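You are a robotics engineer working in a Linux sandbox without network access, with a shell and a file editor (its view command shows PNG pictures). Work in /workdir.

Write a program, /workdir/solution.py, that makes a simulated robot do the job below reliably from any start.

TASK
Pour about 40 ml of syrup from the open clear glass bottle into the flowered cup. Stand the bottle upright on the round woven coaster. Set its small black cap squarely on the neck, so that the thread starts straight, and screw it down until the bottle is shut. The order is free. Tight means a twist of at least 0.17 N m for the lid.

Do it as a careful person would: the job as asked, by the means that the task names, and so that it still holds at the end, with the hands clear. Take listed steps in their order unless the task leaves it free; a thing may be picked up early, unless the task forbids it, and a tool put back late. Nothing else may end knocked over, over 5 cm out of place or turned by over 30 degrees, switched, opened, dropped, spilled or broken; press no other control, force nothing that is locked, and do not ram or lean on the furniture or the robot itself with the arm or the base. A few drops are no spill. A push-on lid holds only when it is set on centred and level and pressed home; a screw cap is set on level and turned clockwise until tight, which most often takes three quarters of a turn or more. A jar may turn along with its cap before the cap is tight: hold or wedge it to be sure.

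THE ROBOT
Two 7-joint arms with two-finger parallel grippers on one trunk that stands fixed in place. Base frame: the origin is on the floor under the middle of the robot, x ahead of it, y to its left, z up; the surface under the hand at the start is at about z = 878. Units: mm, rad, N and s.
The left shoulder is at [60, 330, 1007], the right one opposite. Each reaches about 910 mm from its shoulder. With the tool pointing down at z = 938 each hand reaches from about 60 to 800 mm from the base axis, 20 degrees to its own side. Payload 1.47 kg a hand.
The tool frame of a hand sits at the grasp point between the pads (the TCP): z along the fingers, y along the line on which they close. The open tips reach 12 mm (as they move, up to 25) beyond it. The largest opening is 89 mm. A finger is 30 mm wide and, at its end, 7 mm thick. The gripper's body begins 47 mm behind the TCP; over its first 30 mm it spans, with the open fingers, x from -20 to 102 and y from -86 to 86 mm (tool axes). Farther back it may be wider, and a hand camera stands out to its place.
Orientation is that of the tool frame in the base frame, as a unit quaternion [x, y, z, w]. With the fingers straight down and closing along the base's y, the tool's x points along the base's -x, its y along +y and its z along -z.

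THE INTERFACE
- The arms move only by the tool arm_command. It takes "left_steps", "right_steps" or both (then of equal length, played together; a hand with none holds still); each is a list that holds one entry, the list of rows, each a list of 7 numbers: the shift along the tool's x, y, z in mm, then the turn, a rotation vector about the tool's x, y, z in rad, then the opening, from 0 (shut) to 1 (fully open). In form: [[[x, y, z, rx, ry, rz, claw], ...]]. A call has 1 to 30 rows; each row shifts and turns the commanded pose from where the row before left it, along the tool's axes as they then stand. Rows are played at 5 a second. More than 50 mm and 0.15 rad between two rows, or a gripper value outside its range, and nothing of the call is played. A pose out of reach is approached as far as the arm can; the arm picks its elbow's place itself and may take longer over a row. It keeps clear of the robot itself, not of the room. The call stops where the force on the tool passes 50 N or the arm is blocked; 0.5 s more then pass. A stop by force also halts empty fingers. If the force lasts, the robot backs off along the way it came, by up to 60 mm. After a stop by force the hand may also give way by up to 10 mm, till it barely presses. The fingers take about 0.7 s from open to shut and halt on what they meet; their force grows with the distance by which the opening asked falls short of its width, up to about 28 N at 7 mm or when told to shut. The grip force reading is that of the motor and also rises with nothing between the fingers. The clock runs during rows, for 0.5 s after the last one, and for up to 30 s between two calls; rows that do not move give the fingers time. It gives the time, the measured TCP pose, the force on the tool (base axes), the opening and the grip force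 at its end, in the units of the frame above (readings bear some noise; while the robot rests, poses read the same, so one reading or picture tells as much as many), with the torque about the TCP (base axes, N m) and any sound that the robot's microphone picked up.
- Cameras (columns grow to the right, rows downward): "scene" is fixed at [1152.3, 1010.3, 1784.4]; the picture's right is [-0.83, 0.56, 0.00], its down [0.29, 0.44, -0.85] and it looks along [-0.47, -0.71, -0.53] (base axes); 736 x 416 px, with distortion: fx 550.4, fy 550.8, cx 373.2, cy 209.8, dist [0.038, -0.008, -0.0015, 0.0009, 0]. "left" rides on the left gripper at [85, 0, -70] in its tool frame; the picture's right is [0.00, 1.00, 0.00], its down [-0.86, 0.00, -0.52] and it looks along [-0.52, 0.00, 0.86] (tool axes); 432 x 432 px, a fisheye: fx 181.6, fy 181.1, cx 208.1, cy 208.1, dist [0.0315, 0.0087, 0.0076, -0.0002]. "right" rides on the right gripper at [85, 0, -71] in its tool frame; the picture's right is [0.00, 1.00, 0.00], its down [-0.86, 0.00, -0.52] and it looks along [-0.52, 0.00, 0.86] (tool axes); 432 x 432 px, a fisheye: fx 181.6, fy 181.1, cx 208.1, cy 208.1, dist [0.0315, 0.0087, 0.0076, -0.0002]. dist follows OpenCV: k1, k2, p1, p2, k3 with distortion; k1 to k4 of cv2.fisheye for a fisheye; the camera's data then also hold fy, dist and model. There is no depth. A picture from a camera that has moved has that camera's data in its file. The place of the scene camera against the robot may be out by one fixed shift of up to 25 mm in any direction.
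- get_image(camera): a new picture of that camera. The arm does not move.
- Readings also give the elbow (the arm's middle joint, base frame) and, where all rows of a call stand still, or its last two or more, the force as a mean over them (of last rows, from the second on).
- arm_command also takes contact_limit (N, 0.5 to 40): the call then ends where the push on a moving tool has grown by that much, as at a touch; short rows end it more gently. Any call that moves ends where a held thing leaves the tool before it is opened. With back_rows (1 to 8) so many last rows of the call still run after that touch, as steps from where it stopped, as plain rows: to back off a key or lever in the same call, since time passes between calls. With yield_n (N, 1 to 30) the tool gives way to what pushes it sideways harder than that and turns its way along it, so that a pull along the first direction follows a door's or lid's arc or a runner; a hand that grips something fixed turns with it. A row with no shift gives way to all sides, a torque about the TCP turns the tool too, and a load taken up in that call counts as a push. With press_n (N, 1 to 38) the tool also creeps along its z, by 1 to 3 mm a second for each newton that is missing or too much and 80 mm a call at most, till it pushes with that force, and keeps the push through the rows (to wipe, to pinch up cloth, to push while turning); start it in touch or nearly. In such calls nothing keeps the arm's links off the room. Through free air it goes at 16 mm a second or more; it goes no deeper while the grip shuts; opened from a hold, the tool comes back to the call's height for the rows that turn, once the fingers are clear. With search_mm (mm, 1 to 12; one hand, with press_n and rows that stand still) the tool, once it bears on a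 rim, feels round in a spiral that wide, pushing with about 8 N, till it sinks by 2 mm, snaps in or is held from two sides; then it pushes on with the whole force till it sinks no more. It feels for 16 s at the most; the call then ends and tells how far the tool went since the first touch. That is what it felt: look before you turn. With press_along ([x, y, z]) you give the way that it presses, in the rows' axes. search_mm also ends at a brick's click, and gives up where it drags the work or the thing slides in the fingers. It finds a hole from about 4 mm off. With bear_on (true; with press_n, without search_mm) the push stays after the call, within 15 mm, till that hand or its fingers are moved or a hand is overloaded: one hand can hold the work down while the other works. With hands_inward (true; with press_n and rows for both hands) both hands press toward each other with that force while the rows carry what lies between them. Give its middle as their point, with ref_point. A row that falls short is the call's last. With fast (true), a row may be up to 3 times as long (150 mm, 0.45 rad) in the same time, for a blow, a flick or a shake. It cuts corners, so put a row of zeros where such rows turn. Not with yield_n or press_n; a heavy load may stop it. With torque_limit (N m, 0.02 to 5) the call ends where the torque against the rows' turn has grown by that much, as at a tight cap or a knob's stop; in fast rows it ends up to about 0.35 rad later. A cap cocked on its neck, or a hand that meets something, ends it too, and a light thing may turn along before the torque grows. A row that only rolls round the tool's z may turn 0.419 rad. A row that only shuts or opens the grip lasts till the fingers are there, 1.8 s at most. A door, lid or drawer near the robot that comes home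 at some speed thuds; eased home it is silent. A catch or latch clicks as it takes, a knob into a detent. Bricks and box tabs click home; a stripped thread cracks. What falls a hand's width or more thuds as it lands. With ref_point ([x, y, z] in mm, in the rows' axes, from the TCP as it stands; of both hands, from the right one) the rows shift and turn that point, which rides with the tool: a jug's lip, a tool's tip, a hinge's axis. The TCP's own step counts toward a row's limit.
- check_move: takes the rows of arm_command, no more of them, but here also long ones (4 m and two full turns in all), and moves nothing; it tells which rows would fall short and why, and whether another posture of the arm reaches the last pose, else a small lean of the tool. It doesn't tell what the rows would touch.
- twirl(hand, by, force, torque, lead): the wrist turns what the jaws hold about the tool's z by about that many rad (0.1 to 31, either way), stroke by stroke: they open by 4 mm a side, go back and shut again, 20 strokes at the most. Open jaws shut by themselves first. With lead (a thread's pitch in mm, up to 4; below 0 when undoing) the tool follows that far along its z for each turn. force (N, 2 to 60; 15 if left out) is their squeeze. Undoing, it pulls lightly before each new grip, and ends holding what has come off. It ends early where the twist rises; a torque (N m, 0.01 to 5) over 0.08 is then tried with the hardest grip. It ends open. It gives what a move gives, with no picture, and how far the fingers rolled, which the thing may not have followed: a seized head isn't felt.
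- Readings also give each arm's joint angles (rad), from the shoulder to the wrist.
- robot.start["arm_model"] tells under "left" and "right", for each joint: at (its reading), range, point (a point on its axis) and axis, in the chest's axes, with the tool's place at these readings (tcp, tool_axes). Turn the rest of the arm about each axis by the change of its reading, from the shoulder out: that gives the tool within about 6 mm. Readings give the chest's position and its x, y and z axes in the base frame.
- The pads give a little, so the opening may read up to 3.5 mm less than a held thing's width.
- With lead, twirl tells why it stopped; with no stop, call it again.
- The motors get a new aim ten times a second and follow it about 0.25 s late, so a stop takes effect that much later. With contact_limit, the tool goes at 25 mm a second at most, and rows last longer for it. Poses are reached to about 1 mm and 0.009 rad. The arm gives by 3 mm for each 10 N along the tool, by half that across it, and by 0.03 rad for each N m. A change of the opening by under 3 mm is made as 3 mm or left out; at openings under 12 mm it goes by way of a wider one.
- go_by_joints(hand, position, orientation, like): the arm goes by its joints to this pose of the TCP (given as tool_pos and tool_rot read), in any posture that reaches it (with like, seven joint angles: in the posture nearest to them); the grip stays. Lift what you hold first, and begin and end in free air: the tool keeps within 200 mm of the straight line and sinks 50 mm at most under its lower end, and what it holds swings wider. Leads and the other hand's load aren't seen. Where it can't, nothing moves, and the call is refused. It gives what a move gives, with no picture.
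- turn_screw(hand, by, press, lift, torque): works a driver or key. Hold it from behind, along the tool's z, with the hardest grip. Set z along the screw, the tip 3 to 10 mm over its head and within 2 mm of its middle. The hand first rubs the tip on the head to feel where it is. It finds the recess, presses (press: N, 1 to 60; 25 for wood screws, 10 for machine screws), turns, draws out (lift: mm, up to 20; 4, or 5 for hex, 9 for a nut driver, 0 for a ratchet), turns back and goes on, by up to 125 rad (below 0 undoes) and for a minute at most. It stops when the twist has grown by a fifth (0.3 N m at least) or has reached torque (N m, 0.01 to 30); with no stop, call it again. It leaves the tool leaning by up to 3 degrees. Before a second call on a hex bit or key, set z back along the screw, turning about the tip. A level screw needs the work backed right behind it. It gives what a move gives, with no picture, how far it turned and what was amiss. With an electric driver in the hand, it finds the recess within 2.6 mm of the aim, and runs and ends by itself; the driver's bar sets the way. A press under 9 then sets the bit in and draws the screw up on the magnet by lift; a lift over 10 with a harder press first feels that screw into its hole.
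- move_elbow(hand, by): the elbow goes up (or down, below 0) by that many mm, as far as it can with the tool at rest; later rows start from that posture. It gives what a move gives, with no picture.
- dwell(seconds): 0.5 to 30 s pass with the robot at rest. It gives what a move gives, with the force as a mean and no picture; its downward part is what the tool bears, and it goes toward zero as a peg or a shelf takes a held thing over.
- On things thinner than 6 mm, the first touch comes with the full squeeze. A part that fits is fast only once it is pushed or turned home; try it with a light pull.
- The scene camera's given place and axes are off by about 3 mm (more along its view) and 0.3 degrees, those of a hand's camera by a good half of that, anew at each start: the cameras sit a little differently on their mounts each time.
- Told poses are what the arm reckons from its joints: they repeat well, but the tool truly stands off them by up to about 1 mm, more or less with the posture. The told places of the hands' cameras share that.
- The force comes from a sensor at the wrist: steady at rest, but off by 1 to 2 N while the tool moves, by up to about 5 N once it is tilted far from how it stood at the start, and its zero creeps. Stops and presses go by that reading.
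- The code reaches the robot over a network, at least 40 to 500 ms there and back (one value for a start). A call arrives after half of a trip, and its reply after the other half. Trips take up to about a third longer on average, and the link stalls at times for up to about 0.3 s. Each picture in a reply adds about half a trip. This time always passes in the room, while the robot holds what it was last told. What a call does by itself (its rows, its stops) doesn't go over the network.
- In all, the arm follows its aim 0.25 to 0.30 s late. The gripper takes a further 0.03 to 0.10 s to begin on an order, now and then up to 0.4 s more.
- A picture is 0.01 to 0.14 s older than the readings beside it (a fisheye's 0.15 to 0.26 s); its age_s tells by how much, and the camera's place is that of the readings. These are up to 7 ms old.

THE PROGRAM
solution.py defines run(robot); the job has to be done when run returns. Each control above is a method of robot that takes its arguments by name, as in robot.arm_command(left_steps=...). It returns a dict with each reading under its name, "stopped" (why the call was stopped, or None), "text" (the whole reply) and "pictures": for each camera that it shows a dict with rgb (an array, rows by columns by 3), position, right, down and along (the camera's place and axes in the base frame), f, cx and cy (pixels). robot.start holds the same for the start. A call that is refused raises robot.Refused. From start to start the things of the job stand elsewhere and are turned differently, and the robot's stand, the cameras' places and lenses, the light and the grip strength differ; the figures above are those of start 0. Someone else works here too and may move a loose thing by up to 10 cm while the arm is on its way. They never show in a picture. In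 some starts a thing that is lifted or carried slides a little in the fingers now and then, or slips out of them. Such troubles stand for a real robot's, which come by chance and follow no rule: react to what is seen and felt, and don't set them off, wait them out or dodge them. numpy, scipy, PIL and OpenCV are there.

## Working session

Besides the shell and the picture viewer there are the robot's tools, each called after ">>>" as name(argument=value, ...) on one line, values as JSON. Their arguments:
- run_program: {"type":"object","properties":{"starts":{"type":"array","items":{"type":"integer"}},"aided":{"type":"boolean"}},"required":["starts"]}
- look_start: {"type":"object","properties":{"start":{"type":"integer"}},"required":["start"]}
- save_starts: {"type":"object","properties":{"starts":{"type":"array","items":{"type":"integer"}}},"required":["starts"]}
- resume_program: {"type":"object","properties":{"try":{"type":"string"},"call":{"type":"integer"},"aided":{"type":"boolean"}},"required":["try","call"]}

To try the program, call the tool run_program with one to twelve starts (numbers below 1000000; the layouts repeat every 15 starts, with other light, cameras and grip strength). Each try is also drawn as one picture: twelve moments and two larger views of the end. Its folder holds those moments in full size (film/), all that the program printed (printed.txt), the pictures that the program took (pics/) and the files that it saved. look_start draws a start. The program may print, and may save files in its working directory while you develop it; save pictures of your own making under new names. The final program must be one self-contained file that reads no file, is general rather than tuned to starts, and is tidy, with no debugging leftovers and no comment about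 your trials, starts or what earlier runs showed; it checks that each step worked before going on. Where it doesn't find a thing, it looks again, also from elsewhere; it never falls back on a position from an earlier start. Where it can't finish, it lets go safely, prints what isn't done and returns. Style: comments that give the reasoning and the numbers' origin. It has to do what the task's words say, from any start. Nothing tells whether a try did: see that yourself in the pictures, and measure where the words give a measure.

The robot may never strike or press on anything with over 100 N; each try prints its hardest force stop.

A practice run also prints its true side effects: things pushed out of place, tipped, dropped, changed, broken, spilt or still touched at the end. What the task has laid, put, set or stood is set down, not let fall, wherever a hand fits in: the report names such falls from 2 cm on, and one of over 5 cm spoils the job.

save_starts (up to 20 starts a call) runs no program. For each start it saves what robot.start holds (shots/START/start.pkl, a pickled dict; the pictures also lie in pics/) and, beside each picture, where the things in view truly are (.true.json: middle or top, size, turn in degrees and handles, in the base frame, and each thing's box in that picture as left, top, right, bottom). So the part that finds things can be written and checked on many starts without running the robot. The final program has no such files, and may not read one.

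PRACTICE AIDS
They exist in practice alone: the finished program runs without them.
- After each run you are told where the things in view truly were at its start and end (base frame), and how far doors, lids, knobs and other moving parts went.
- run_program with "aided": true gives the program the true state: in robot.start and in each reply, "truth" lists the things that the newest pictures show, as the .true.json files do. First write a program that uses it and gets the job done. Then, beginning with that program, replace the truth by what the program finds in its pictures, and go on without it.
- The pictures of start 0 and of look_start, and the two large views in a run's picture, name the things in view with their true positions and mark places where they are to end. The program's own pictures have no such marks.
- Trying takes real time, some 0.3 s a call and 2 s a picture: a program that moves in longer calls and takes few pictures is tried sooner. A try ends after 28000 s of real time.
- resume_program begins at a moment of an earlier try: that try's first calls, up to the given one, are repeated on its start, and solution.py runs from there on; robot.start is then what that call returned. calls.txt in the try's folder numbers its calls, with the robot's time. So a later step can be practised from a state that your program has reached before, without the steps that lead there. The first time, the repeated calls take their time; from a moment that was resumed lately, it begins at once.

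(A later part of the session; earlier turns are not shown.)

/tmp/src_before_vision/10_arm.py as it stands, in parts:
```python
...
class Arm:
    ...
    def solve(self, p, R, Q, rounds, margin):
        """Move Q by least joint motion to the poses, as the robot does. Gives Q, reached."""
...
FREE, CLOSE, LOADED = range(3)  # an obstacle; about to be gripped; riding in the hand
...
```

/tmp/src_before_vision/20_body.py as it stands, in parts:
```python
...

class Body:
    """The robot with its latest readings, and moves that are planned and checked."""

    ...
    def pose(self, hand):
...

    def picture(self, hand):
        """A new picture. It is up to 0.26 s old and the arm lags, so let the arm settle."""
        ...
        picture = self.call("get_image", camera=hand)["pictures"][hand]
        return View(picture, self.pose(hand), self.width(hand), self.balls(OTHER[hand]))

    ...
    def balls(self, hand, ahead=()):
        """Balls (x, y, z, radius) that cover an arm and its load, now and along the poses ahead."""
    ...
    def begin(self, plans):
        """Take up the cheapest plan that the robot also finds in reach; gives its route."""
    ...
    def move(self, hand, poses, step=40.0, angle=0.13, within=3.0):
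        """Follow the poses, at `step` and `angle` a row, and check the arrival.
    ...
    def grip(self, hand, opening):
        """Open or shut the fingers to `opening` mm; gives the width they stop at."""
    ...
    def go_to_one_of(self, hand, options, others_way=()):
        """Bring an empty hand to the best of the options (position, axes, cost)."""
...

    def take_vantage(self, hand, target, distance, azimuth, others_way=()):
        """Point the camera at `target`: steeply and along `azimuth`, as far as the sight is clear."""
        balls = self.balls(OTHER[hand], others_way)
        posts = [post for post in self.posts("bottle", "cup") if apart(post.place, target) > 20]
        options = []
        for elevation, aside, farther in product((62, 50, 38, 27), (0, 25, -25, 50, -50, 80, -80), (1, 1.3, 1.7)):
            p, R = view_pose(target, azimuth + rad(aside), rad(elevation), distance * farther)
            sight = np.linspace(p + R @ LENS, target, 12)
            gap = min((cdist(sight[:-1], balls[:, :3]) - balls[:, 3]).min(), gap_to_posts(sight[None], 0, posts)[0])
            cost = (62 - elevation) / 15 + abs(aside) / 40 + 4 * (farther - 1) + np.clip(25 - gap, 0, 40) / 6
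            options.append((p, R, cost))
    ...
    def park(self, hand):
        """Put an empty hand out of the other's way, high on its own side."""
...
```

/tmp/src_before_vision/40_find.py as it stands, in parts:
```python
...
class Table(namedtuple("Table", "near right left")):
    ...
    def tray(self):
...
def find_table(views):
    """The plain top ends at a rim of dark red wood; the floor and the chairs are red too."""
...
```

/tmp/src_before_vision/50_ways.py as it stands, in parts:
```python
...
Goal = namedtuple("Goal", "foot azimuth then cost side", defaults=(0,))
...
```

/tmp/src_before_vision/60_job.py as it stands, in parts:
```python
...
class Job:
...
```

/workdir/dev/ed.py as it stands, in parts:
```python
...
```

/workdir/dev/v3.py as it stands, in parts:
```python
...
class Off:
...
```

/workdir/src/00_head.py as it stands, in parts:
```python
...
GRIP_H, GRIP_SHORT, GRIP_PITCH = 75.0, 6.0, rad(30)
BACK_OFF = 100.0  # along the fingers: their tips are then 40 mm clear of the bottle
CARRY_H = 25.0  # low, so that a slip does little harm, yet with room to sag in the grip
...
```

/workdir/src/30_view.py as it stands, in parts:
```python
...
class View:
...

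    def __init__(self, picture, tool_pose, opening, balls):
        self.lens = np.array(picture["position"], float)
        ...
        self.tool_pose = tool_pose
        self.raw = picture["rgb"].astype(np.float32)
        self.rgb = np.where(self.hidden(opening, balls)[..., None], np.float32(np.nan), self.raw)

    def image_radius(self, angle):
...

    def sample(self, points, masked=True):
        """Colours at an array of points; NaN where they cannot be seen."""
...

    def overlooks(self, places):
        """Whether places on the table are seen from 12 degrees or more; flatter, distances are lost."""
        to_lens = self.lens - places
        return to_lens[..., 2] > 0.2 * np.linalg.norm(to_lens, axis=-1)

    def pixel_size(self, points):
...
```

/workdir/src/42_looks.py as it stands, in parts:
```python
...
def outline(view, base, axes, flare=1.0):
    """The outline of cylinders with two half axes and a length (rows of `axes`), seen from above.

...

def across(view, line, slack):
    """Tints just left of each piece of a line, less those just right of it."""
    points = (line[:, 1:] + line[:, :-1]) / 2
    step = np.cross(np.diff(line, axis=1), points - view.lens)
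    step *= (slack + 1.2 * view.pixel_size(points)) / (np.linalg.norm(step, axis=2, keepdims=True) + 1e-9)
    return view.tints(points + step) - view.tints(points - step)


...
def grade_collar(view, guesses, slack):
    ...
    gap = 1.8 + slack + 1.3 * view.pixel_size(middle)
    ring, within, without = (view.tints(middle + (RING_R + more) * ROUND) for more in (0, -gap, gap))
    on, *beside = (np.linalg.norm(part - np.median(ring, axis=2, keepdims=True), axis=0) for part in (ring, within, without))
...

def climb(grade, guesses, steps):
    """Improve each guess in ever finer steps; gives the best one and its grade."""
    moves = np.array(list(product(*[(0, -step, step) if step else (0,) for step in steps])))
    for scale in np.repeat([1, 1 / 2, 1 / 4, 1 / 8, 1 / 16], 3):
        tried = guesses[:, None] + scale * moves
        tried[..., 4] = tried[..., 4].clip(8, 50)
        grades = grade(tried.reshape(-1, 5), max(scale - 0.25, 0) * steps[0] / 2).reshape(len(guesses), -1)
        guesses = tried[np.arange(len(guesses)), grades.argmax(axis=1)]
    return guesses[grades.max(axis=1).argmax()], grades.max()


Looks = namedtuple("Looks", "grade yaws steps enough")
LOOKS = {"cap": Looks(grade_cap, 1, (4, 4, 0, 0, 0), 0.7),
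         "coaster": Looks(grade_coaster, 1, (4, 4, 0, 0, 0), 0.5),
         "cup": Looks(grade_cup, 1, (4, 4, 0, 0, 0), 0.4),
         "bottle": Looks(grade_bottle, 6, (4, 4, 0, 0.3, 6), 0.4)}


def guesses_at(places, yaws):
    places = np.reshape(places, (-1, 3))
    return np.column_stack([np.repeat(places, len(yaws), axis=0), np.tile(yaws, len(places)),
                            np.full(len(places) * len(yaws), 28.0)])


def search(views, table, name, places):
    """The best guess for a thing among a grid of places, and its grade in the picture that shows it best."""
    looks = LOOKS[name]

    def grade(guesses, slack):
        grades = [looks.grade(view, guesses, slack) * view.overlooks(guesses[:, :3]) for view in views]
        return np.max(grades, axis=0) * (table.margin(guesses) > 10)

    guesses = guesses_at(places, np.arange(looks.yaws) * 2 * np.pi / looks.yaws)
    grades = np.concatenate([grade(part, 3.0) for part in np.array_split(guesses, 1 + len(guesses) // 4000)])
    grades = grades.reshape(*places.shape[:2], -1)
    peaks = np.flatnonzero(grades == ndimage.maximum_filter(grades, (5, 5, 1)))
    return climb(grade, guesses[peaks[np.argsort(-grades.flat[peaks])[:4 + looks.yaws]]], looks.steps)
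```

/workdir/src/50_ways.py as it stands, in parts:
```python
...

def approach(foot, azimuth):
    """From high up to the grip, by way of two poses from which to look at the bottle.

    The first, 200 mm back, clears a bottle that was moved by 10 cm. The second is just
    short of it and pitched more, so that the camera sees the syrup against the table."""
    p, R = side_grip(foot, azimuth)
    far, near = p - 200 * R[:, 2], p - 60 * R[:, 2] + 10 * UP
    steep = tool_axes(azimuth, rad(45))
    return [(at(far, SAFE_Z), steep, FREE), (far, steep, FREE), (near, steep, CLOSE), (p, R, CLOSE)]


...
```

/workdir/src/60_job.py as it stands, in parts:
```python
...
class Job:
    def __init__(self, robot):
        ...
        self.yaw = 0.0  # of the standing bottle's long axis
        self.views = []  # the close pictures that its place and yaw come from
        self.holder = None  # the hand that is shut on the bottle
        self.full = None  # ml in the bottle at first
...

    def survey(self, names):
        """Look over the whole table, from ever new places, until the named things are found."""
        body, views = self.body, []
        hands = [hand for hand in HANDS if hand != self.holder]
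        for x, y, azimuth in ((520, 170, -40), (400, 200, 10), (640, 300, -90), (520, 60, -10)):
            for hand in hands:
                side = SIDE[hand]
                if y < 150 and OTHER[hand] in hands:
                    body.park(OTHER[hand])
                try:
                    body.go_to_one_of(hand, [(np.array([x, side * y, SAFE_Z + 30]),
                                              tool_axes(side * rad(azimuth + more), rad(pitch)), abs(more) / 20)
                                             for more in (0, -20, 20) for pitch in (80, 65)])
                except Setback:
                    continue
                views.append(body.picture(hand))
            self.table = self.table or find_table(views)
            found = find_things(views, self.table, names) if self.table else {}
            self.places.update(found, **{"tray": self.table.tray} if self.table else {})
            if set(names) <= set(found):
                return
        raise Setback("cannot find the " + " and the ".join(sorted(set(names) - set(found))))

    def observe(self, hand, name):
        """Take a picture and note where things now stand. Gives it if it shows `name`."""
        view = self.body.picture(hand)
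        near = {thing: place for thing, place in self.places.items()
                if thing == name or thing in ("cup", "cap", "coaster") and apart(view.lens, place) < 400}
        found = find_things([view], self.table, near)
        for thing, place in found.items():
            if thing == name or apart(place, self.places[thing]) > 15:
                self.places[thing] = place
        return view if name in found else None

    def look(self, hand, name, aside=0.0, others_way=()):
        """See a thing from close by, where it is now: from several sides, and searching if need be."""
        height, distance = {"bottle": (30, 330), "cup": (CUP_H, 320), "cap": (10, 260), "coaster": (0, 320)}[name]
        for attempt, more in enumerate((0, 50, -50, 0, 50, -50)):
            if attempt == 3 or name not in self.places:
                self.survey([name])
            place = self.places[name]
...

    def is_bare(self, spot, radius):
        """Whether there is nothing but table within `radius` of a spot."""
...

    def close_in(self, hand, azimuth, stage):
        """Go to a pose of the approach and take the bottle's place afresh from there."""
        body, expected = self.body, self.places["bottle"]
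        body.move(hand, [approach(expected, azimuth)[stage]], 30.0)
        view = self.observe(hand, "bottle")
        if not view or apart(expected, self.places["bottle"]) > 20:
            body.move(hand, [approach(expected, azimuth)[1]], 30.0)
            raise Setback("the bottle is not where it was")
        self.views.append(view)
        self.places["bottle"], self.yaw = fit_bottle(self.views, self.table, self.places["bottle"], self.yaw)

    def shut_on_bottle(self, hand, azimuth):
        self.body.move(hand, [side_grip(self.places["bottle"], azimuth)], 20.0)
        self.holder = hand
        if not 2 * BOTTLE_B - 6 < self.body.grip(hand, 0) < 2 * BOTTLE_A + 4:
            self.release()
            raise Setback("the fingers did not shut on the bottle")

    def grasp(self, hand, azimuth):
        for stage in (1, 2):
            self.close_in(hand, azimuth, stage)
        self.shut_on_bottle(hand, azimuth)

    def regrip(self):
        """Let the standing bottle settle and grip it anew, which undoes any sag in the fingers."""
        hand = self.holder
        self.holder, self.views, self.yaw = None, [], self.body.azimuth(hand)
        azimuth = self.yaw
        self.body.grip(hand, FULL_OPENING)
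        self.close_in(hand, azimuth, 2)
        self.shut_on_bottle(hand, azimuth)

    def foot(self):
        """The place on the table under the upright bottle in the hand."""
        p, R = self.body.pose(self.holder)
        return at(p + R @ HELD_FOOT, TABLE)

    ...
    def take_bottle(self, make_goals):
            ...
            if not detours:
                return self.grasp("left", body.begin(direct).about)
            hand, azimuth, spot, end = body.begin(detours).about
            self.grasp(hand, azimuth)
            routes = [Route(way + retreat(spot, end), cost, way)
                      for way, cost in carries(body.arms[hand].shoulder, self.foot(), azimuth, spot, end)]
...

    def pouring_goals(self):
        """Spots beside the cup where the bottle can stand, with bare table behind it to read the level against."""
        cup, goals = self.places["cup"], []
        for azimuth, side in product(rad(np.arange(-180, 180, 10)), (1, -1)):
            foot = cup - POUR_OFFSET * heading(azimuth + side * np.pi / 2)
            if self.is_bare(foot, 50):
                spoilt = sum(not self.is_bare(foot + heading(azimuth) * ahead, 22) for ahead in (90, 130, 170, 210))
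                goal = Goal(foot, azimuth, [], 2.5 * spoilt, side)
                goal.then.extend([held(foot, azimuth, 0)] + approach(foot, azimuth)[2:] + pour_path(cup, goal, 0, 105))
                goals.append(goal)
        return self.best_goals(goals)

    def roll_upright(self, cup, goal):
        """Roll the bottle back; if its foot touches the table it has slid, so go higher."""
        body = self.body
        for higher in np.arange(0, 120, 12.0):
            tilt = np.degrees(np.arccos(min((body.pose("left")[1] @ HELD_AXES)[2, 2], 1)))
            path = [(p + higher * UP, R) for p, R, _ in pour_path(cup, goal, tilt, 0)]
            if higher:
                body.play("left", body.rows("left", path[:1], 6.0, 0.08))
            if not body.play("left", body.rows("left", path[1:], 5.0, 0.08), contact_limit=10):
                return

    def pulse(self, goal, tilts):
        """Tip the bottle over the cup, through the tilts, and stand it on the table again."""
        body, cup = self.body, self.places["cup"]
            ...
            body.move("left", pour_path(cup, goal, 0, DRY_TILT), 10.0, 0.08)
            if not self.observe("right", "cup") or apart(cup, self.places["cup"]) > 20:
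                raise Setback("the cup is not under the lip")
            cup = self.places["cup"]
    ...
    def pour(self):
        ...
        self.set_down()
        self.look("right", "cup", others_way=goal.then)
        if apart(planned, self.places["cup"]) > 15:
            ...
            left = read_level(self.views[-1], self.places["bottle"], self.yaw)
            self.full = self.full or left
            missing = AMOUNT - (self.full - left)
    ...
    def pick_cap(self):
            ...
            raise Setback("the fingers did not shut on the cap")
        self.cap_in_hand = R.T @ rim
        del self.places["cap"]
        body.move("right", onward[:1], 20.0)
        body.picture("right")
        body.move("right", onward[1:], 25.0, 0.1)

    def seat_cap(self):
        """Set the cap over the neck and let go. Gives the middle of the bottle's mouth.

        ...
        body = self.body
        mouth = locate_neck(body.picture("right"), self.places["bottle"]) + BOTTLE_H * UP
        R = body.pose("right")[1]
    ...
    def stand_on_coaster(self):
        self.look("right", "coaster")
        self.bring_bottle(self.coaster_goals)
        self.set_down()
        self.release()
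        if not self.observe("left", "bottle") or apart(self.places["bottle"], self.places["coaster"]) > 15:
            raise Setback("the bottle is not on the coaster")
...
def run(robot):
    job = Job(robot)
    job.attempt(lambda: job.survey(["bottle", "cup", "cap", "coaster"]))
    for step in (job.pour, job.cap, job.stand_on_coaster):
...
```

View /workdir/pics/s.png

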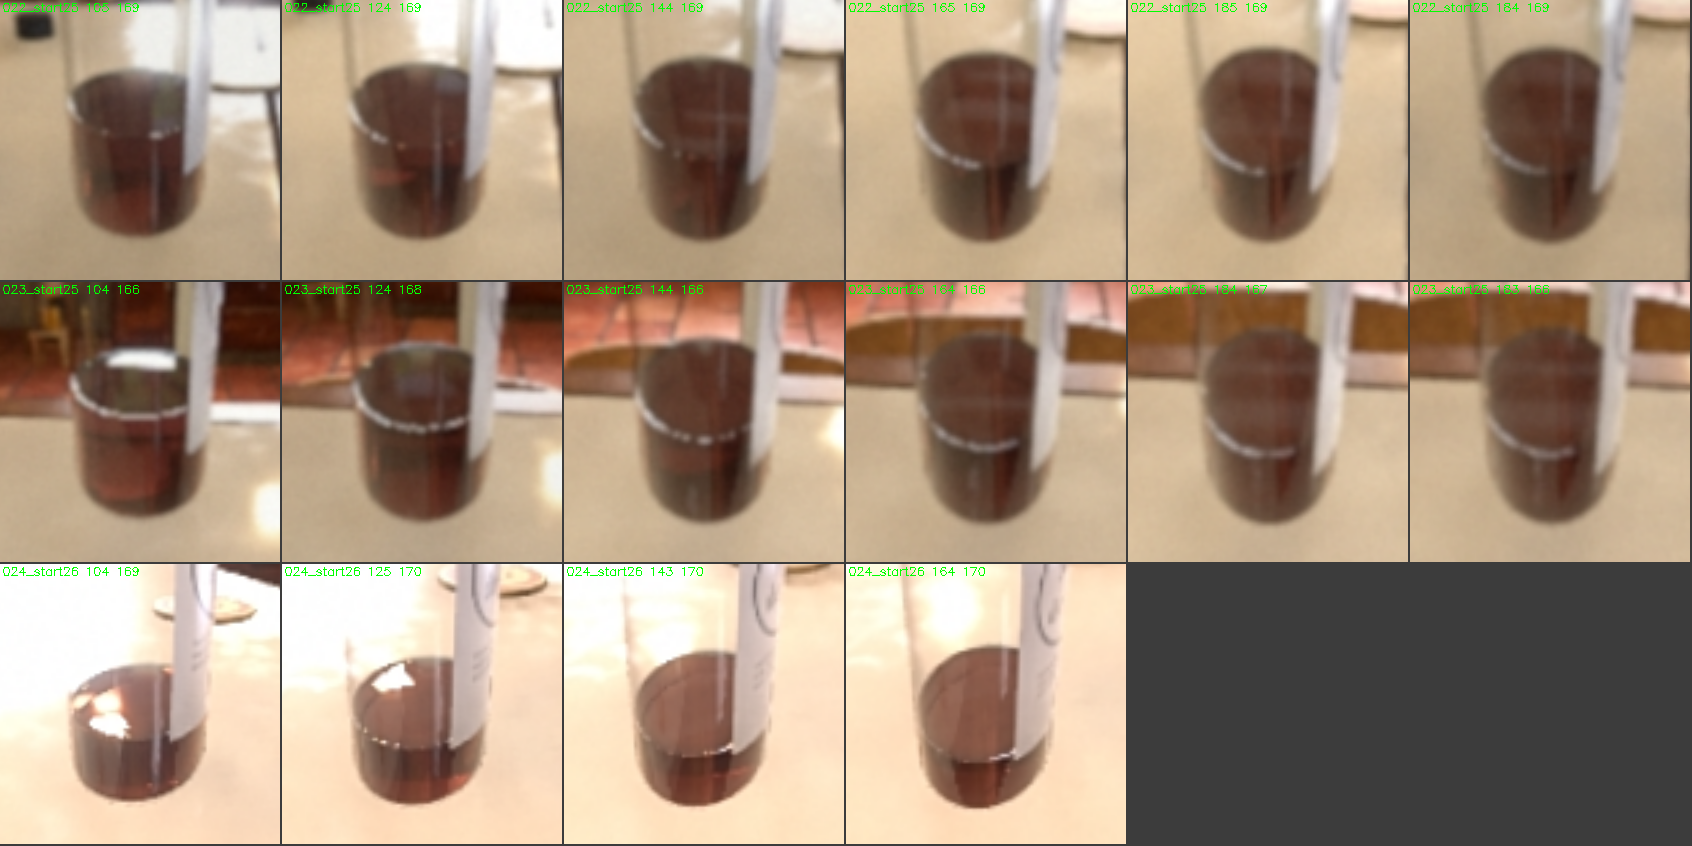

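```bash
cd /workdir && python3 - <<'E'
exec(open('dev/ed.py').read())
sub('src/42_looks.py','''def across(view, line, slack):
    """Tints just left of each piece of a line, less those just right of it."""
    points = (line[:, 1:] + line[:, :-1]) / 2
    step = np.cross(np.diff(line, axis=1), points - view.lens)
    step *= (slack + 1.2 * view.pixel_size(points)) / (np.linalg.norm(step, axis=2, keepdims=True) + 1e-9)
    return view.tints(points + step) - view.tints(points - step)
''','''def sides(view, line, slack):
    """Points just left and just right of each piece of a line, as the camera sees it."""
    points = (line[:, 1:] + line[:, :-1]) / 2
    step = np.cross(np.diff(line, axis=1), points - view.lens)
    step *= (slack + 1.2 * view.pixel_size(points)) / (np.linalg.norm(step, axis=2, keepdims=True) + 1e-9)
    return points + step, points - step


def across(view, line, slack):
    """The tints inside an outline that runs anticlockwise, less those outside."""
    inside, outside = sides(view, line, slack)
    return view.tints(inside) - view.tints(outside)
''')
open('src/45_level.py','w').write('''

def syrup_edge(view, arc, direction, shifts):
    """How far along `direction` an arc must shift to lie on the syrup's edge; and the contrast there.

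    Glare or the label spoil only a part of the arc, and no part counts for more than
    the others. The middle of the peak places the edge to a fraction of a pixel."""
    inside, outside = (view.sample(side).mean(axis=2) for side in sides(view, arc + shifts[:, None, None] * direction, 0))
    steps = np.nan_to_num(outside - inside)
    fit = graded(steps, 1.5 * max(steps.mean(axis=1).max(), 1))
    best = fit.argmax()
    weights = np.maximum(fit - 0.7 * fit[best], 1e-9) * (np.abs(shifts - shifts[best]) < 3)
    return np.average(shifts, weights=weights), np.median(steps[best] / (outside[best] + 12))


def near_arc(view, foot, yaw):
    """The part of the syrup's oval that faces the camera, from the bottle's axis."""
    axes = np.diag([SYRUP_A, SYRUP_B, 1.0]) @ turn(-yaw * UP)
    return spokes(azimuth_of(np.linalg.solve(axes.T, view.lens - foot)) + np.linspace(-0.9, 0.9, 37)) @ axes


def read_level(view, foot, yaw):
    """The ml in a standing bottle that is seen end on and from above; None if that does not show.

    The syrup's near bottom edge tells how far away it is, its far top edge how deep."""
    arc, floor, ahead = near_arc(view, foot, yaw), foot + SYRUP_FLOOR * UP, heading(azimuth_of(foot - view.lens))
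    farther, _ = syrup_edge(view, floor + arc, ahead, np.arange(-8, 8, 0.2))
    depth, contrast = syrup_edge(view, floor + farther * ahead - arc, UP, np.arange(4, 70, 0.2))
    return ML_PER_MM * depth, contrast


def read_sag(view):
    """How far the upright bottle has slid down in the hand whose camera this is."""
    p, R = view.tool_pose
    floor = p + R @ HELD_FOOT + SYRUP_FLOOR * UP
    arc = near_arc(view, floor, azimuth_of(R @ HELD_AXES[:, 0]))
    return syrup_edge(view, floor + arc, -UP, np.arange(-12, CARRY_H + 8, 0.25))[0]
''')
E
cat > /tmp/a.py <<'E'
exec(open('/workdir/dev/lib.py').read())
def fit(v,T):
    f=at(T['bottle']['centre'],TABLE); yaw=rad(T['bottle']['yaw'])
    return f,yaw,climb(lambda G,sl: grade_bottle(v,G,sl),np.array([[*f,yaw,d] for d in (18,28,38)]),(2,2,0,.1,4))
for run in sorted(glob.glob('runs/02[234]_*')):
    for tag,h,v,T,now in views_of(run):
        f,yaw,(g,sc)=fit(v,T)
        print(run[5:],f'{v.lens[2]-TABLE:.0f}',np.array(read_level(v,f,yaw)),np.array(read_level(v,g[:3],g[3])),(g[:2]-f[:2]).round(1),round(np.degrees(wrap(g[3]-yaw))),round(g[4]*2.83),round(sc,2))
old={}; exec(open('/tmp/old_level.py').read(),{**globals()},old); G={**globals()}; exec(open('/tmp/old_level.py').read(),G)
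print('levels'); sag=[]
for run,table,L in load('0[12][0189]_*'):
    if run<'018': continue
    o=[]
    for k,(s,h,v,T,t,tag) in enumerate(L):
        f=at(T['bottle']['centre'],TABLE); yaw=rad(T['bottle']['yaw'])
        if s.endswith('pulse>observe'): o.append('|')
        if 'close_in' in s and np.linalg.norm(v.lens-f)<230 and T['bottle']['centre'][2]>960 and run>'021':
            f,yaw,(g,sc)=fit(v,T); r=read_level(v,g[:3],g[3]); o.append(f'{r[0]:.1f}({r[1]:.2f})')
        if s.endswith('lift'):
            p,R=v.tool_pose; tr=(p+R@HELD_FOOT)[2]-(T['bottle']['centre'][2]-91.3); sag.append((tr,read_sag(v),G['read_sag'](v)))
    if run>'021': print(run,*o)
sag=np.array(sag); e=sag[:,1:]-sag[:,:1]; print(len(sag),e.mean(0),e.std(0)); print(sag[np.abs(e).max(1)>4])
E
python3 /tmp/a.py
```

```text
022_start25 105 [109.94   0.28] [109.83   0.29] [ 2.  -2.9] 1 106 0.46
022_start25 124 [110.47   0.42] [110.27   0.39] [-0.6 -3.4] -5 111 0.45
022_start25 144 [110.12   0.43] [109.87   0.39] [-0.6 -3.1] -4 110 0.44
022_start25 165 [110.64   0.44] [110.44   0.41] [-0.5 -3. ] -4 110 0.44
022_start25 185 [111.3    0.44] [111.17   0.37] [-0.9 -3.1] -6 110 0.43
022_start25 184 [111.47   0.43] [111.14   0.38] [-1.2 -2.8] -6 110 0.44
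023_start25 104 [89.43  0.42] [89.5   0.41] [ 0.5 -4.4] 1 87 0.51
023_start25 124 [106.44   0.29] [106.49   0.31] [-0.6 -3.6] 0 103 0.52
023_start25 144 [110.51   0.41] [110.52   0.42] [ 0.1 -3.8] 2 105 0.48
023_start25 164 [135.64   0.38] [135.53   0.38] [-0.2 -3.5] 0 105 0.47
023_start25 184 [166.81   0.35] [166.99   0.35] [ 0.1 -3. ] 2 105 0.43
023_start25 183 [166.04   0.4 ] [165.98   0.4 ] [-0.1 -3.5] 1 106 0.45
024_start26 104 [70.59  0.28] [70.14  0.27] [-0.2 -2. ] 0 71 0.49
024_start26 125 [72.49  0.29] [71.14  0.32] [ 0.5 -1.8] 2 72 0.52
024_start26 143 [71.12  0.4 ] [69.35  0.4 ] [ 0.8 -2. ] 3 71 0.53
024_start26 164 [71.65  0.48] [73.65  0.41] [-1.2 -0.6] -4 74 0.51
levels
021_start21 91.5(0.44) 92.4(0.29) | 58.9(0.35) | 54.2(0.30) 54.3(0.36)
021_start22 108.5(0.39) 107.7(0.39) 107.5(0.50) | 75.8(0.44) | 66.7(0.46) 66.0(0.44)
021_start23 39.4(0.02) 103.7(0.06) 181.8(0.07) 87.2(0.08) 95.6(0.34) | 63.2(0.32) | 57.5(0.32) 50.8(0.12)
021_start24 127.5(0.07) 116.1(0.37) 116.2(0.37) | 44.7(0.35) | 34.1(0.33) | 32.6(0.32) 32.7(0.31)
021_start25 103.7(0.41) 89.7(0.41) 110.1(0.29) | 74.2(0.34) | 71.4(0.36) 70.9(0.29)
021_start26 99.9(0.46) 99.1(0.48) 99.8(0.38) 98.3(0.21) | 69.1(0.28) 71.9(0.28) | 66.6(0.27) | 63.4(0.27) 61.1(0.29) | 60.5(0.28) 58.1(0.38)
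021_start27 118.6(0.28) 95.0(0.61) 114.8(0.47) | 68.4(0.49) | 60.5(0.47) 57.9(0.35)
021_start28 116.3(0.37) 116.2(0.37) 115.5(0.38) 115.3(0.34) | 80.7(0.37) | 78.0(0.31) 77.4(0.33) 77.3(0.46) 77.4(0.48)
021_start29 89.4(0.38) 88.9(0.42) 88.8(0.43) | 54.7(0.42) | 48.7(0.41) 47.9(0.45)
021_start33 93.2(0.38) 91.7(0.32) 92.9(0.37) | 61.0(0.36) | 51.7(0.36) 51.3(0.37)
128 [-0.6   0.09] [5.52 2.23]
[[ 0.43 -3.42 -4.41]
 [32.62 -5.65 32.13]
 [36.51  1.26 31.16]
 [40.57 14.1  30.89]
 [36.51 32.6  32.09]
 [-0.71 -4.9  -4.78]
 [-0.68  3.61  3.51]
 [-0.5   3.74  3.69]
 [-0.41  3.74  3.79]
 [ 0.11  4.11  4.07]
 [ 0.09  4.12  4.18]
 [ 0.14  4.18  3.96]
 [ 0.    4.04  3.98]
 [ 0.6   5.33  4.98]
 [-0.51  4.04  3.94]
 [-0.01  4.45  4.4 ]
 [-0.53  4.9   5.03]]
```

```bash
cd /workdir && python3 - <<'E'
exec(open('dev/ed.py').read())
s=open('src/42_looks.py').read()
s=s[:s.index('def climb')]+'''def climb(grade, guesses, steps):
    """Improve each guess in ever finer steps; gives the best one and its grade."""
    moves = np.array(list(product(*[(0, -step, step) if step else (0,) for step in steps])))
    for scale in np.repeat([1, 1 / 2, 1 / 4, 1 / 8, 1 / 16], 3):
        tried = guesses[:, None] + scale * moves
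        tried[..., 4] = tried[..., 4].clip(10, 55)
        grades = grade(tried.reshape(-1, 5), max(scale - 0.25, 0) * steps[0] / 2).reshape(len(guesses), -1)
        guesses = tried[np.arange(len(guesses)), grades.argmax(axis=1)]
    return guesses[grades.max(axis=1).argmax()], grades.max()


def guesses_at(places, yaws=(0.0,), depths=(30.0,)):
    places, rest = np.reshape(places, (-1, 3)), np.array(list(product(yaws, depths)))
    return np.hstack([np.repeat(places, len(rest), axis=0), np.tile(rest, (len(places), 1))])


# How to grade a thing, the yaws to try, the first steps of the climb, and the grade
# that clutter does not reach. Where the thing is expected, TRUST less will do.
Looks = namedtuple("Looks", "grade yaws steps enough")
LOOKS = {"cup": Looks(grade_cup, (0.0,), (4, 4, 0, 0, 0), 0.55),
         "bottle": Looks(grade_bottle, rad(np.arange(0, 360, 60)), (4, 4, 0, 0.3, 6), 0.45),
         "cap": Looks(grade_cap, (0.0,), (4, 4, 0, 0, 0), 0.65),
         "coaster": Looks(grade_coaster, (0.0,), (4, 4, 0, 0, 0), 0.5)}
TRUST = 0.15


def search(views, table, name, known, expected=None):
    """The best guess for a thing, and by how much its grade is more than enough.

    It is sought all over the table, or round the `expected` guesses as far as somebody
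    may have moved it. The dark of the cup or the syrup is not taken for anything else."""
    looks = LOOKS[name]
    blinds = [(*(known[thing] + height * UP), radius) for thing, height, radius in (("cup", 50, 38), ("bottle", 20, 32))
              if thing in known and list(LOOKS).index(thing) < list(LOOKS).index(name) < 3]

    def grade(guesses, slack):
        grades = [looks.grade(view, guesses, slack) * view.overlooks(guesses[:, :3], blinds) for view in views]
        trust = 0 if expected is None else TRUST * np.exp(-(cdist(guesses[:, :2], expected[:1, :2])[:, 0] / 25) ** 2)
        return np.max(grades, axis=0) * (table.margin(guesses) > 0) + trust

    if expected is None:
        places, expected_too = grid((table.near, table.tray[0]), (table.right, table.left), 7, TABLE), []
    else:
        places, expected_too = patch(expected[0], 126, 7, expected[0, 2]), [expected]
    guesses = guesses_at(places, looks.yaws)
    grades = np.concatenate([grade(part, 3.0) for part in np.array_split(guesses, 1 + len(guesses) // 4000)])
    grades = grades.reshape(*places.shape[:2], -1)
    peaks = np.flatnonzero(grades == ndimage.maximum_filter(grades, (5, 5, 1)))
    best = guesses[peaks[np.argsort(-grades.flat[peaks])[:4 + len(looks.yaws)]]]
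    guess, grade = climb(grade, np.vstack([best, *expected_too]), looks.steps)
    return guess, grade - looks.enough


def fit_bottle(views, place):
    """The guess that fits all the pictures together; its yaw is surer than from one."""
    return climb(lambda guesses, slack: sum(grade_bottle(view, guesses, slack) for view in views),
                 guesses_at(place, rad(np.arange(0, 360, 30)), (20, 35)), LOOKS["bottle"].steps)[0]


def locate_neck(view, place):
    """The place under the collar, within 7 mm of the expected one; that itself if no ring shows."""
    guesses = guesses_at(patch(place, 7, 0.25, place[2]))
    grades = grade_collar(view, guesses, 0)
    return guesses[grades.argmax(), :3] if grades.max() > 0.25 else place


def locate_held_cap(view, rim):
    """The middle of the rim of the cap in the hand, from the arcs that show between the fingers."""
    def grade(guesses, slack):
        dark = -across(view, outline(view, guesses[:, :3], np.diag([CAP_R, CAP_R, CAP_H])), slack)[0]
        return graded(dark[:, 1:11], 1.0) + graded(dark[:, 17:25], 1.0) / 2

    return climb(grade, guesses_at(rim), (2, 2, 0, 0, 0))[0][:3]
'''
s=s.replace("ring, within, without = (view.tints(middle + (RING_R + more) * ROUND)","ring, within, without = (view.tints(middle + (RING_R + more) * ROUND)")
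open('src/42_looks.py','w').write(s)
sub('src/45_level.py','''lie on the syrup's edge; and the contrast there.''','''lie on the syrup's edge.''',
'''    return np.average(shifts, weights=weights), np.median(steps[best] / (outside[best] + 12))''','''    return np.average(shifts, weights=weights)''',
'''from above; None if that does not show.''','''from above.''',
'farther, _ = ','farther = ','''    depth, contrast = syrup_edge(view, floor + farther * ahead - arc, UP, np.arange(4, 70, 0.2))
    return ML_PER_MM * depth, contrast''','''    return ML_PER_MM * syrup_edge(view, floor + farther * ahead - arc, UP, np.arange(4, 60, 0.2))''',
'CARRY_H + 8, 0.25))[0]','CARRY_H + 8, 0.25))')
sub('src/30_view.py','''    def __init__(self, picture, tool_pose, opening, balls):''','''    def __init__(self, picture, tool_pose, opening=None, balls=()):''',
'''        self.raw = picture["rgb"].astype(np.float32)
        self.rgb = np.where(self.hidden(opening, balls)[..., None], np.float32(np.nan), self.raw)
''','''        self.raw = self.rgb = picture["rgb"].astype(np.float32)
        if opening is not None:
            self.rgb = np.where(self.hidden(opening, balls)[..., None], np.float32(np.nan), self.raw)
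''','def sample(self, points, masked=True):','def sample(self, points, masked=True):',
'''    def overlooks(self, places):
        """Whether places on the table are seen from 12 degrees or more; flatter, distances are lost."""
        to_lens = self.lens - places
        return to_lens[..., 2] > 0.2 * np.linalg.norm(to_lens, axis=-1)
''','''    def steepness(self, places):
        """The sine of the angle at which places on the table are seen."""
        return (self.lens - places)[..., 2] / np.linalg.norm(self.lens - places, axis=-1)

    def overlooks(self, places, balls=()):
        """Whether the sight of the places passes the balls, and at 12 degrees or more; flatter, distances are lost."""
        clear, ray = self.steepness(places) > 0.2, places + 10 * UP - self.lens
        for *centre, r in balls:
            share = (ray @ (centre - self.lens) / np.sum(ray ** 2, axis=-1)).clip(0, 1)
            clear &= np.linalg.norm(self.lens + share[..., None] * ray - centre, axis=-1) > r
        return clear

    def shows(self, place):
        """Whether most of a thing at that place would be in the picture, and not behind the robot."""
        return np.isfinite(self.sample(place + 35 * (ROUND + UP))).mean() > 0.8
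''')
sub('src/20_body.py','''    def picture(self, hand):''','''    def picture(self, hand, whole=False):''',
'''        return View(picture, self.pose(hand), self.width(hand), self.balls(OTHER[hand]))''',
'''        return View(picture, self.pose(hand), None if whole else self.width(hand), self.balls(OTHER[hand]))''',
'''    def take_vantage(self, hand, target, distance, azimuth, others_way=()):
        """Point the camera at `target`: steeply and along `azimuth`, as far as the sight is clear."""
''','''    def take_vantage(self, hand, name, aside=0.0, others_way=()):
        """Point the camera at a thing, as nearly from its best side as the sight is clear."""
        height, distance, best_elevation = VANTAGES[name]
        target = self.places[name] + height * UP
        azimuth = azimuth_of(target - self.arms[hand].shoulder) - SIDE[hand] * rad(aside)
''','for elevation, aside, farther in','for elevation, more, farther in','azimuth + rad(aside), rad(elevation)','azimuth + rad(more), rad(elevation)',
'cost = (62 - elevation) / 15 + abs(aside) / 40 + 4 * (farther - 1) + np.clip(25 - gap, 0, 40) / 6',
'cost = abs(best_elevation - elevation) / 15 + abs(more) / 40 + 4 * (farther - 1) + np.clip(25 - gap, 0, 40) / 6',
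'''class Body:''','''# The height of the point to look at, and the best distance and elevation (degrees). From
# steeply above, the syrup's bottom edge fades and the cup's flowers do not show.
VANTAGES = {"bottle": (30, 330, 38), "cup": (CUP_H, 320, 50), "cap": (10, 260, 62), "coaster": (0, 320, 62)}


class Body:''')
sub('src/50_ways.py','''def approach(foot, azimuth):
    """From high up to the grip, by way of two poses from which to look at the bottle.

    The first, 200 mm back, clears a bottle that was moved by 10 cm. The second is just
    short of it and pitched more, so that the camera sees the syrup against the table."""
    p, R = side_grip(foot, azimuth)
    far, near = p - 200 * R[:, 2], p - 60 * R[:, 2] + 10 * UP
    steep = tool_axes(azimuth, rad(45))
    return [(at(far, SAFE_Z), steep, FREE), (far, steep, FREE), (near, steep, CLOSE), (p, R, CLOSE)]
''','''def before(foot, azimuth, back, higher):
    """A pose short of the grip, pitched more so that the camera sees the syrup against the table."""
    p, R = side_grip(foot, azimuth)
    return p - back * R[:, 2] + higher * UP, tool_axes(azimuth, rad(45)), CLOSE if back < 150 else FREE


# (back, higher) for looking at the bottle. FAR clears one that was moved by 10 cm. From
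# the others the syrup is seen at over 25 degrees, where it mirrors no window.
FAR, NEAR, GAUGING = (200, 0), (60, 35), ((60, 62), (60, 48), (60, 35))


def approach(foot, azimuth):
    """From high up to the grip."""
    p, R, _ = before(foot, azimuth, *FAR)
    return [(at(p, SAFE_Z), R, FREE), (p, R, FREE), before(foot, azimuth, *NEAR), (*side_grip(foot, azimuth), CLOSE)]
''')
s=open('src/60_job.py').read()
def between(a,b,new):
    global s
    i=s.index(a); j=s.index(b,i); s=s[:i]+new+s[j:]
between('        self.views = []','        self.holder = None','        self.view = None  # the latest picture\n')
between('    def survey','    def is_bare','''    def survey(self, names):
        """Look over the whole table, from ever new places, until the named things are found."""
        body, views, best = self.body, [], {}
        hands = [hand for hand in HANDS if hand != self.holder]
        for name in names:
            self.places.pop(name, None)
        for x, y, azimuth in ((520, 170, -40), (400, 200, 10), (640, 300, -90), (520, 60, -10)):
            for hand in hands:
                side = SIDE[hand]
                if y < 150 and OTHER[hand] in hands:
                    body.park(OTHER[hand])
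                try:
                    body.go_to_one_of(hand, [(np.array([x, side * y, SAFE_Z + 30]),
                                              tool_axes(side * rad(azimuth + more), rad(pitch)), abs(more) / 20)
                                             for more in (0, -20, 20) for pitch in (80, 65)])
                except Setback:
                    continue
                views.append(body.picture(hand))
            self.table = self.table or find_table(views)
            if not (self.table and views):
                continue
            self.places["tray"] = self.table.tray
            for name in names:
                guess, surplus = search(views, self.table, name, self.places)
                if surplus > best.get(name, -TRUST):
                    self.places[name], best[name] = guess[:3], surplus
            views = []
            if all(best.get(name, -1) > 0 for name in names):
                break
        if len(best) < len(names):  # a doubtful find will do, as each thing is looked at again
            raise Setback("cannot find the " + " and the ".join(name for name in names if name not in best))

    def observe(self, hand, name):
        """Take a picture, and note where `name` stands and what else has been moved. Tells whether it shows."""
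        self.view, seen = self.body.picture(hand), False
        for thing in LOOKS:
            place = self.places.get(thing)
            if thing == name or place is not None and thing != "bottle" and apart(self.view.lens, place) < 400:
                expected = guesses_at(place, [self.yaw, self.yaw + np.pi], (20, 35))
                guess, surplus = search([self.view], self.table, thing, self.places, expected)
                if surplus > 0 and thing == name:
                    self.places[name], seen = guess[:3], True
                    self.yaw = guess[3] if name == "bottle" else self.yaw
                # In passing, a place is good to some 8 mm across the line of sight.
                elif surplus > 0 and self.view.shows(place) and apart(place, guess) > 10 / self.view.steepness(place):
                    print(f"The {thing} has been moved.")
                    self.places[thing] = guess[:3]
        return seen

    def look(self, hand, name, aside=0.0):
        """See a thing from close by, where it is now: from several sides, and searching if need be."""
        for attempt, more in enumerate((0, 50, -50, 0, 50, -50)):
            if attempt == 3 or name not in self.places:
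                self.survey([name])
            place = self.places[name]
            self.body.take_vantage(hand, name, aside + more)
            if self.observe(hand, name) and apart(place, self.places[name]) < 60:  # else again, with it in the middle
                return self.view
        raise Setback(f"cannot get a good look at the {name}")

    def inspect_bottle(self):
        """Its place and the way its oval is turned, from two sides."""
        hand = "left" if self.places["bottle"][1] > 0 else "right"
        self.body.park(OTHER[hand])
        views = [self.look(hand, "bottle", 45)]
        first = self.places["bottle"]
        views.append(self.look(hand, "bottle", -15))
        guess = fit_bottle(views if apart(first, self.places["bottle"]) < 15 else views[1:], self.places["bottle"])
        self.places["bottle"], self.yaw = guess[:3], guess[3]

''')
between('    def close_in','    def foot(','''    def close_in(self, hand, azimuth, stage):
        """Go to a pose before the bottle and take its place afresh from there."""
        body, expected = self.body, self.places["bottle"]
        body.move(hand, [before(expected, azimuth, *stage)], 30.0)
        if not self.observe(hand, "bottle") or apart(expected, self.places["bottle"]) > 20:
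            body.move(hand, [before(expected, azimuth, *FAR)], 30.0)
            raise Setback("the bottle is not where it was")

    def shut_on_bottle(self, hand, azimuth, widest):
        self.body.move(hand, [side_grip(self.places["bottle"], azimuth)], 20.0)
        self.holder = hand
        if not 2 * BOTTLE_B - 6 < self.body.grip(hand, 0) < widest:
            self.release()
            raise Setback("the fingers did not shut well on the bottle")

    def grasp(self, hand, azimuth, widest):
        for stage in (FAR, NEAR):
            self.close_in(hand, azimuth, stage)
        self.shut_on_bottle(hand, azimuth, widest)

    def regrip(self, stages=(NEAR,)):
        """Let the standing bottle settle and grip it anew, which undoes any sag in the fingers.

        Gives the level as read at each stage on the way."""
        body, hand, levels = self.body, self.holder, []
        azimuth, width = body.azimuth(hand), body.width(hand)
        self.holder, self.yaw = None, azimuth
        body.grip(hand, FULL_OPENING)
        body.move(hand, [before(self.places["bottle"], azimuth, *NEAR)], 30.0)
        for stage in stages:
            self.close_in(hand, azimuth, stage)
            levels.append(read_level(self.view, self.places["bottle"], self.yaw))
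        self.shut_on_bottle(hand, azimuth, max(width + 8, BROADSIDE))
        return levels

''')
s=s.replace('self.grasp("left", body.begin(direct).about)','self.grasp("left", body.begin(direct).about, BROADSIDE)').replace('self.grasp(hand, azimuth)\n','self.grasp(hand, azimuth, 2 * BOTTLE_A + 4)\n')
between('    def pouring_goals','    def roll_upright','''    def pouring_goals(self):
        """Spots beside the cup where the bottle can stand, with bare table behind it to read the level against.

        Those that hide the cup from the right hand are second best."""
        cup, goals = self.places["cup"], []
        to_watcher = heading(azimuth_of(self.body.arms["right"].shoulder - cup))
        for azimuth, side in product(rad(np.arange(-180, 180, 10)), (1, -1)):
            foot = cup - POUR_OFFSET * heading(azimuth + side * np.pi / 2)
            if self.is_bare(foot, 50) and all(apart(foot, bad) > 40 for bad in self.bad_spots):
                spoilt = sum(not self.is_bare(foot + heading(azimuth) * ahead, 25) for ahead in (70, 100, 130, 160))
                goal = Goal(foot, azimuth, [], 3.5 * spoilt + 1.5 * ((foot - cup) @ to_watcher > 100), side)
                goal.then.extend([held(foot, azimuth, 0), before(foot, azimuth, *GAUGING[0])]
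                                 + approach(foot, azimuth)[2:] + pour_path(cup, goal, 0, 105))
                goals.append(goal)
        return self.best_goals(goals)

    def gauge(self):
        """The ml in the standing bottle: the middle one of three readings, if another bears it out."""
        low, level, high = sorted(self.regrip(GAUGING))
        if min(level - low, high - level) > 3:
            self.bad_spots.append(self.places["bottle"])
            raise Setback("the level cannot be read here")
        return level

''')
s=s.replace('''            if not self.observe("right", "cup") or apart(cup, self.places["cup"]) > 20:
                raise''','''            missing = not self.observe("right", "cup") and self.view.shows(cup)
            if missing or apart(cup, self.places["cup"]) > 20:
                raise''')
between('''        self.look("right", "cup", others_way''','''            self.full = self.full or left''','''        self.body.take_vantage("right", "cup", others_way=goal.then)
        for _ in range(8):
            left = self.gauge()
            if apart(planned, self.places["cup"]) > 20:
                raise Setback("the cup is no longer beside the bottle")
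''')
s=s.replace('''        self.cap_in_hand = R.T @ rim
        del self.places["cap"]
        body.move("right", onward[:1], 20.0)
        body.picture("right")
''','''        self.cap_in_hand = R.T @ rim
        del self.places["cap"]
        body.move("right", onward[:1], 20.0)
        # The fingers have centred the cap, so where it now shows sideways is the camera's error.
        view = body.picture("right", whole=True)
        p, R = view.tool_pose
        self.cap_in_hand[1] = (locate_held_cap(view, p + R @ self.cap_in_hand) - p) @ R[:, 1]
''').replace('locate_neck(body.picture("right"), ','locate_neck(body.picture("right", whole=True), ')
s=s.replace('''        self.bring_bottle(self.coaster_goals)
        self.set_down()
        self.release()
        if not''','''        goal = self.bring_bottle(self.coaster_goals)
        if not self.observe("left", "coaster") or apart(goal.foot, self.places["coaster"]) > 12:
            self.put_aside()
            raise Setback("the coaster is not under the bottle")
        self.set_down()
        self.places["bottle"] = self.places["bottle"] + COASTER_H * UP
        self.yaw = self.body.azimuth("left")
        self.release()
        if not''').replace('["bottle", "cup", "cap", "coaster"]','list(LOOKS)')
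open('src/60_job.py','w').write(s)
sub('src/00_head.py','BACK_OFF = 100.0','BROADSIDE = 58.0  # a wider grip is 30 degrees or more askew on the oval\nBACK_OFF = 100.0')
E
cat dev/fake.py dev/f2.sh
```

```text
exec(open('/workdir/dev/lib.py').read())
CAPS={2:(630,-200),5:(530,-100),11:(630,-300),14:(580,-150)}
class Refused(Exception): pass
class Fake:
    Refused=Refused
    def __init__(s,i,seed=0):
        st,V,T=shot(i); s.table=find_table(V); s.start=st; b=body_of(st); s.arms=b.arms
        s.q={h:b.joints(h) for h in HANDS}; s.w={h:89. for h in HANDS}; s.t=0; s.pics=0; s.calls=0
        s.P={n:at(t['centre'],TABLE) for n,t in T.items()}; s.yaw=rad(T['bottle']['yaw'])
        if 'cap' not in s.P: s.P['cap']=at(CAPS[i%15],TABLE)
        rng=np.random.default_rng(seed*100+i); s.moved=None
        if seed:
            for _ in range(200):
                n=rng.choice(list(s.P)); p=s.P[n]+heading(rng.uniform(0,7))*rng.uniform(50,100)
                if s.table.margin(p)>45 and all(apart(p,s.P[m])>100 for m in s.P if m!=n) and min(apart(p,a.shoulder) for a in s.arms.values())<{'cap':640}.get(n,875):
                    s.P[n]=p; s.moved=n; break
            s.yaw+=rng.uniform(-1.5,1.5)
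        s.hold=None; s.grasps=0; s.hascap=False
    def pose(s,h):
        p,R,_,_=s.arms[h].forward(s.q[h][None]); return p[0],R[0]
    def reply(s,**k):
        s.calls+=1; d=dict(stopped=None,text='',time=s.t)
        for h in HANDS:
            p,R=s.pose(h); d[h+'_tool_pos']=p; d[h+'_tool_rot']=Rotation.from_matrix(R).as_quat(); d[h+'_joint angles']=s.q[h]; d[h+'_grip_width']=s.w[h]
        d.update(k); return d
    def follow(s,h,rows):
        p,R=s.pose(h); q=s.q[h][None]; ok=True
        for r in rows:
            p1=p+R@r[:3]; R1=R@turn(r[3:6])
            for pp,RR in in_steps((p,R),[(p1,R1)],30,0.12):
                q,re=s.arms[h].solve(pp,RR,q,10,0.02); ok&=bool(re[0])
            p,R=p1,R1
        return q[0],ok
    def check_move(s,**k):
        h='left' if 'left_steps' in k else 'right'
        return dict(text='ok' if s.follow(h,k[h+'_steps'][0])[1] else 'would fall short')
    def arm_command(s,contact_limit=None,press_n=None,**k):
        h='left' if 'left_steps' in k else 'right'; rows=k[h+'_steps'][0]; s.t+=len(rows)*.2+.5; stop=None
        p,R=s.pose(h)
        if contact_limit and contact_limit<9:
            z=TABLE+GRIP_H if s.hold and s.hold[0]==h else (TABLE+23+(R[2,0]**2>.01)*3 if p[2]<1000 else TABLE+183+26-16*(contact_limit>5))
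            rows=[[*(R.T@(UP*(z-p[2]))),0,0,0,rows[0][6]]]; stop='touch'
        if press_n: rows=[[*(R.T@(UP*-26)),0,0,0,rows[0][6]]]
        s.q[h],ok=s.follow(h,rows); p,R=s.pose(h); claw=rows[-1][6]*89
        if s.hold and s.hold[0]==h:
            s.P['bottle']=at(p+R@HELD_FOOT,TABLE); s.yaw=azimuth_of(R[:,1])+s.hold[1]
            if claw>0: s.hold=None; s.w[h]=claw
        elif claw==0 and s.w[h]>36:
            if apart(p+R@HELD_FOOT,s.P['bottle'])<10 and p[2]<1000:
                s.hold=(h,s.yaw-azimuth_of(R[:,1])); s.w[h]=2*np.hypot(37.5*np.cos(s.hold[1]),26*np.sin(s.hold[1])); s.grasps+=1; s.ws=getattr(s,'ws',[])+[(h[0],int(s.w[h]))]
            else: s.w[h]=35.3; s.cappitch=int(round(np.degrees(np.arcsin(min(1,-R[2,2])))))
        elif claw>0: s.w[h]=claw
        return s.reply(stopped=stop)
    def go_by_joints(s,hand,position,orientation,like):
        q,ok=s.arms[hand].solve(np.array(position),Rotation.from_quat(orientation).as_matrix(),np.array([like]),20,0.02)
        if not ok[0]: raise Refused()
        s.q[hand]=q[0]; s.t+=6; return s.reply()
    def dwell(s,seconds): s.t+=seconds; return s.reply()
    def twirl(s,**k): s.t+=35; return s.reply(stopped='torque',**{'fingers rolled':4.5})
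def picture(b,hand):
    v=Dummy(); p,R=b.pose(hand); v.lens=p+R@LENS; F.pics+=1; F.t+=1; return v
Body.picture=picture
find_table_real=find_table
import traceback
_init=Setback.__init__
def _i(self,msg):
    st=[f.name for f in traceback.extract_stack() if f.filename.startswith('src/')][2:]
    _init(self,'>'.join(st[:4])+':'+msg[:25]); TR.append('>'.join(st[:4]))
Setback.__init__=_i; TR=[]
def run_one(i,seed):
    global F,find_table,find_things,fit_bottle,read_level,read_sag,locate_neck,print
    find_table=find_table_real; F=Fake(i,seed); find_table=lambda v:F.table
    find_things=lambda v,t,near:{n:F.P[n].copy() for n in near}
    fit_bottle=lambda v,t,near,y:(F.P['bottle'].copy(),F.yaw)
    lv=iter([110,90,70,70,70,70,70,70]); read_level=lambda *a:next(lv)
    read_sag=lambda v:0.; locate_neck=lambda v,p:F.P['bottle'].copy()
    msgs=[]; import builtins; print=lambda *a:msgs.append(' '.join(map(str,a))); t=time.time()
    try: run(F)
    except (GiveUp,Setback) as e: msgs.append('GIVEUP '+str(e))
    print=builtins.print
    print(i,seed,F.moved,'cpu %.0f sim %.0f pics %d'%(time.time()-t,F.t,F.pics),getattr(F,'ws',0),getattr(F,'cappitch',0),list(dict.fromkeys(TR)),'GIVEUP' if msgs and 'GIVEUP' in msgs[-1] else '',flush=True); TR.clear()
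if __name__=='__main__':
    for seed in eval(sys.argv[2]):
        for i in eval(sys.argv[1]): run_one(i,seed)
#!/bin/bash
cd /workdir; export OMP_NUM_THREADS=1 OPENBLAS_NUM_THREADS=1
timeout 560 python3 dev/fake.py "$1" "$3" > /tmp/a.txt 2>&1 &
timeout 560 python3 dev/fake.py "$2" "$3" > /tmp/b.txt 2>&1; wait; cat /tmp/a.txt /tmp/b.txt | sed 's/Setback: //g' | cut -c1-260
```

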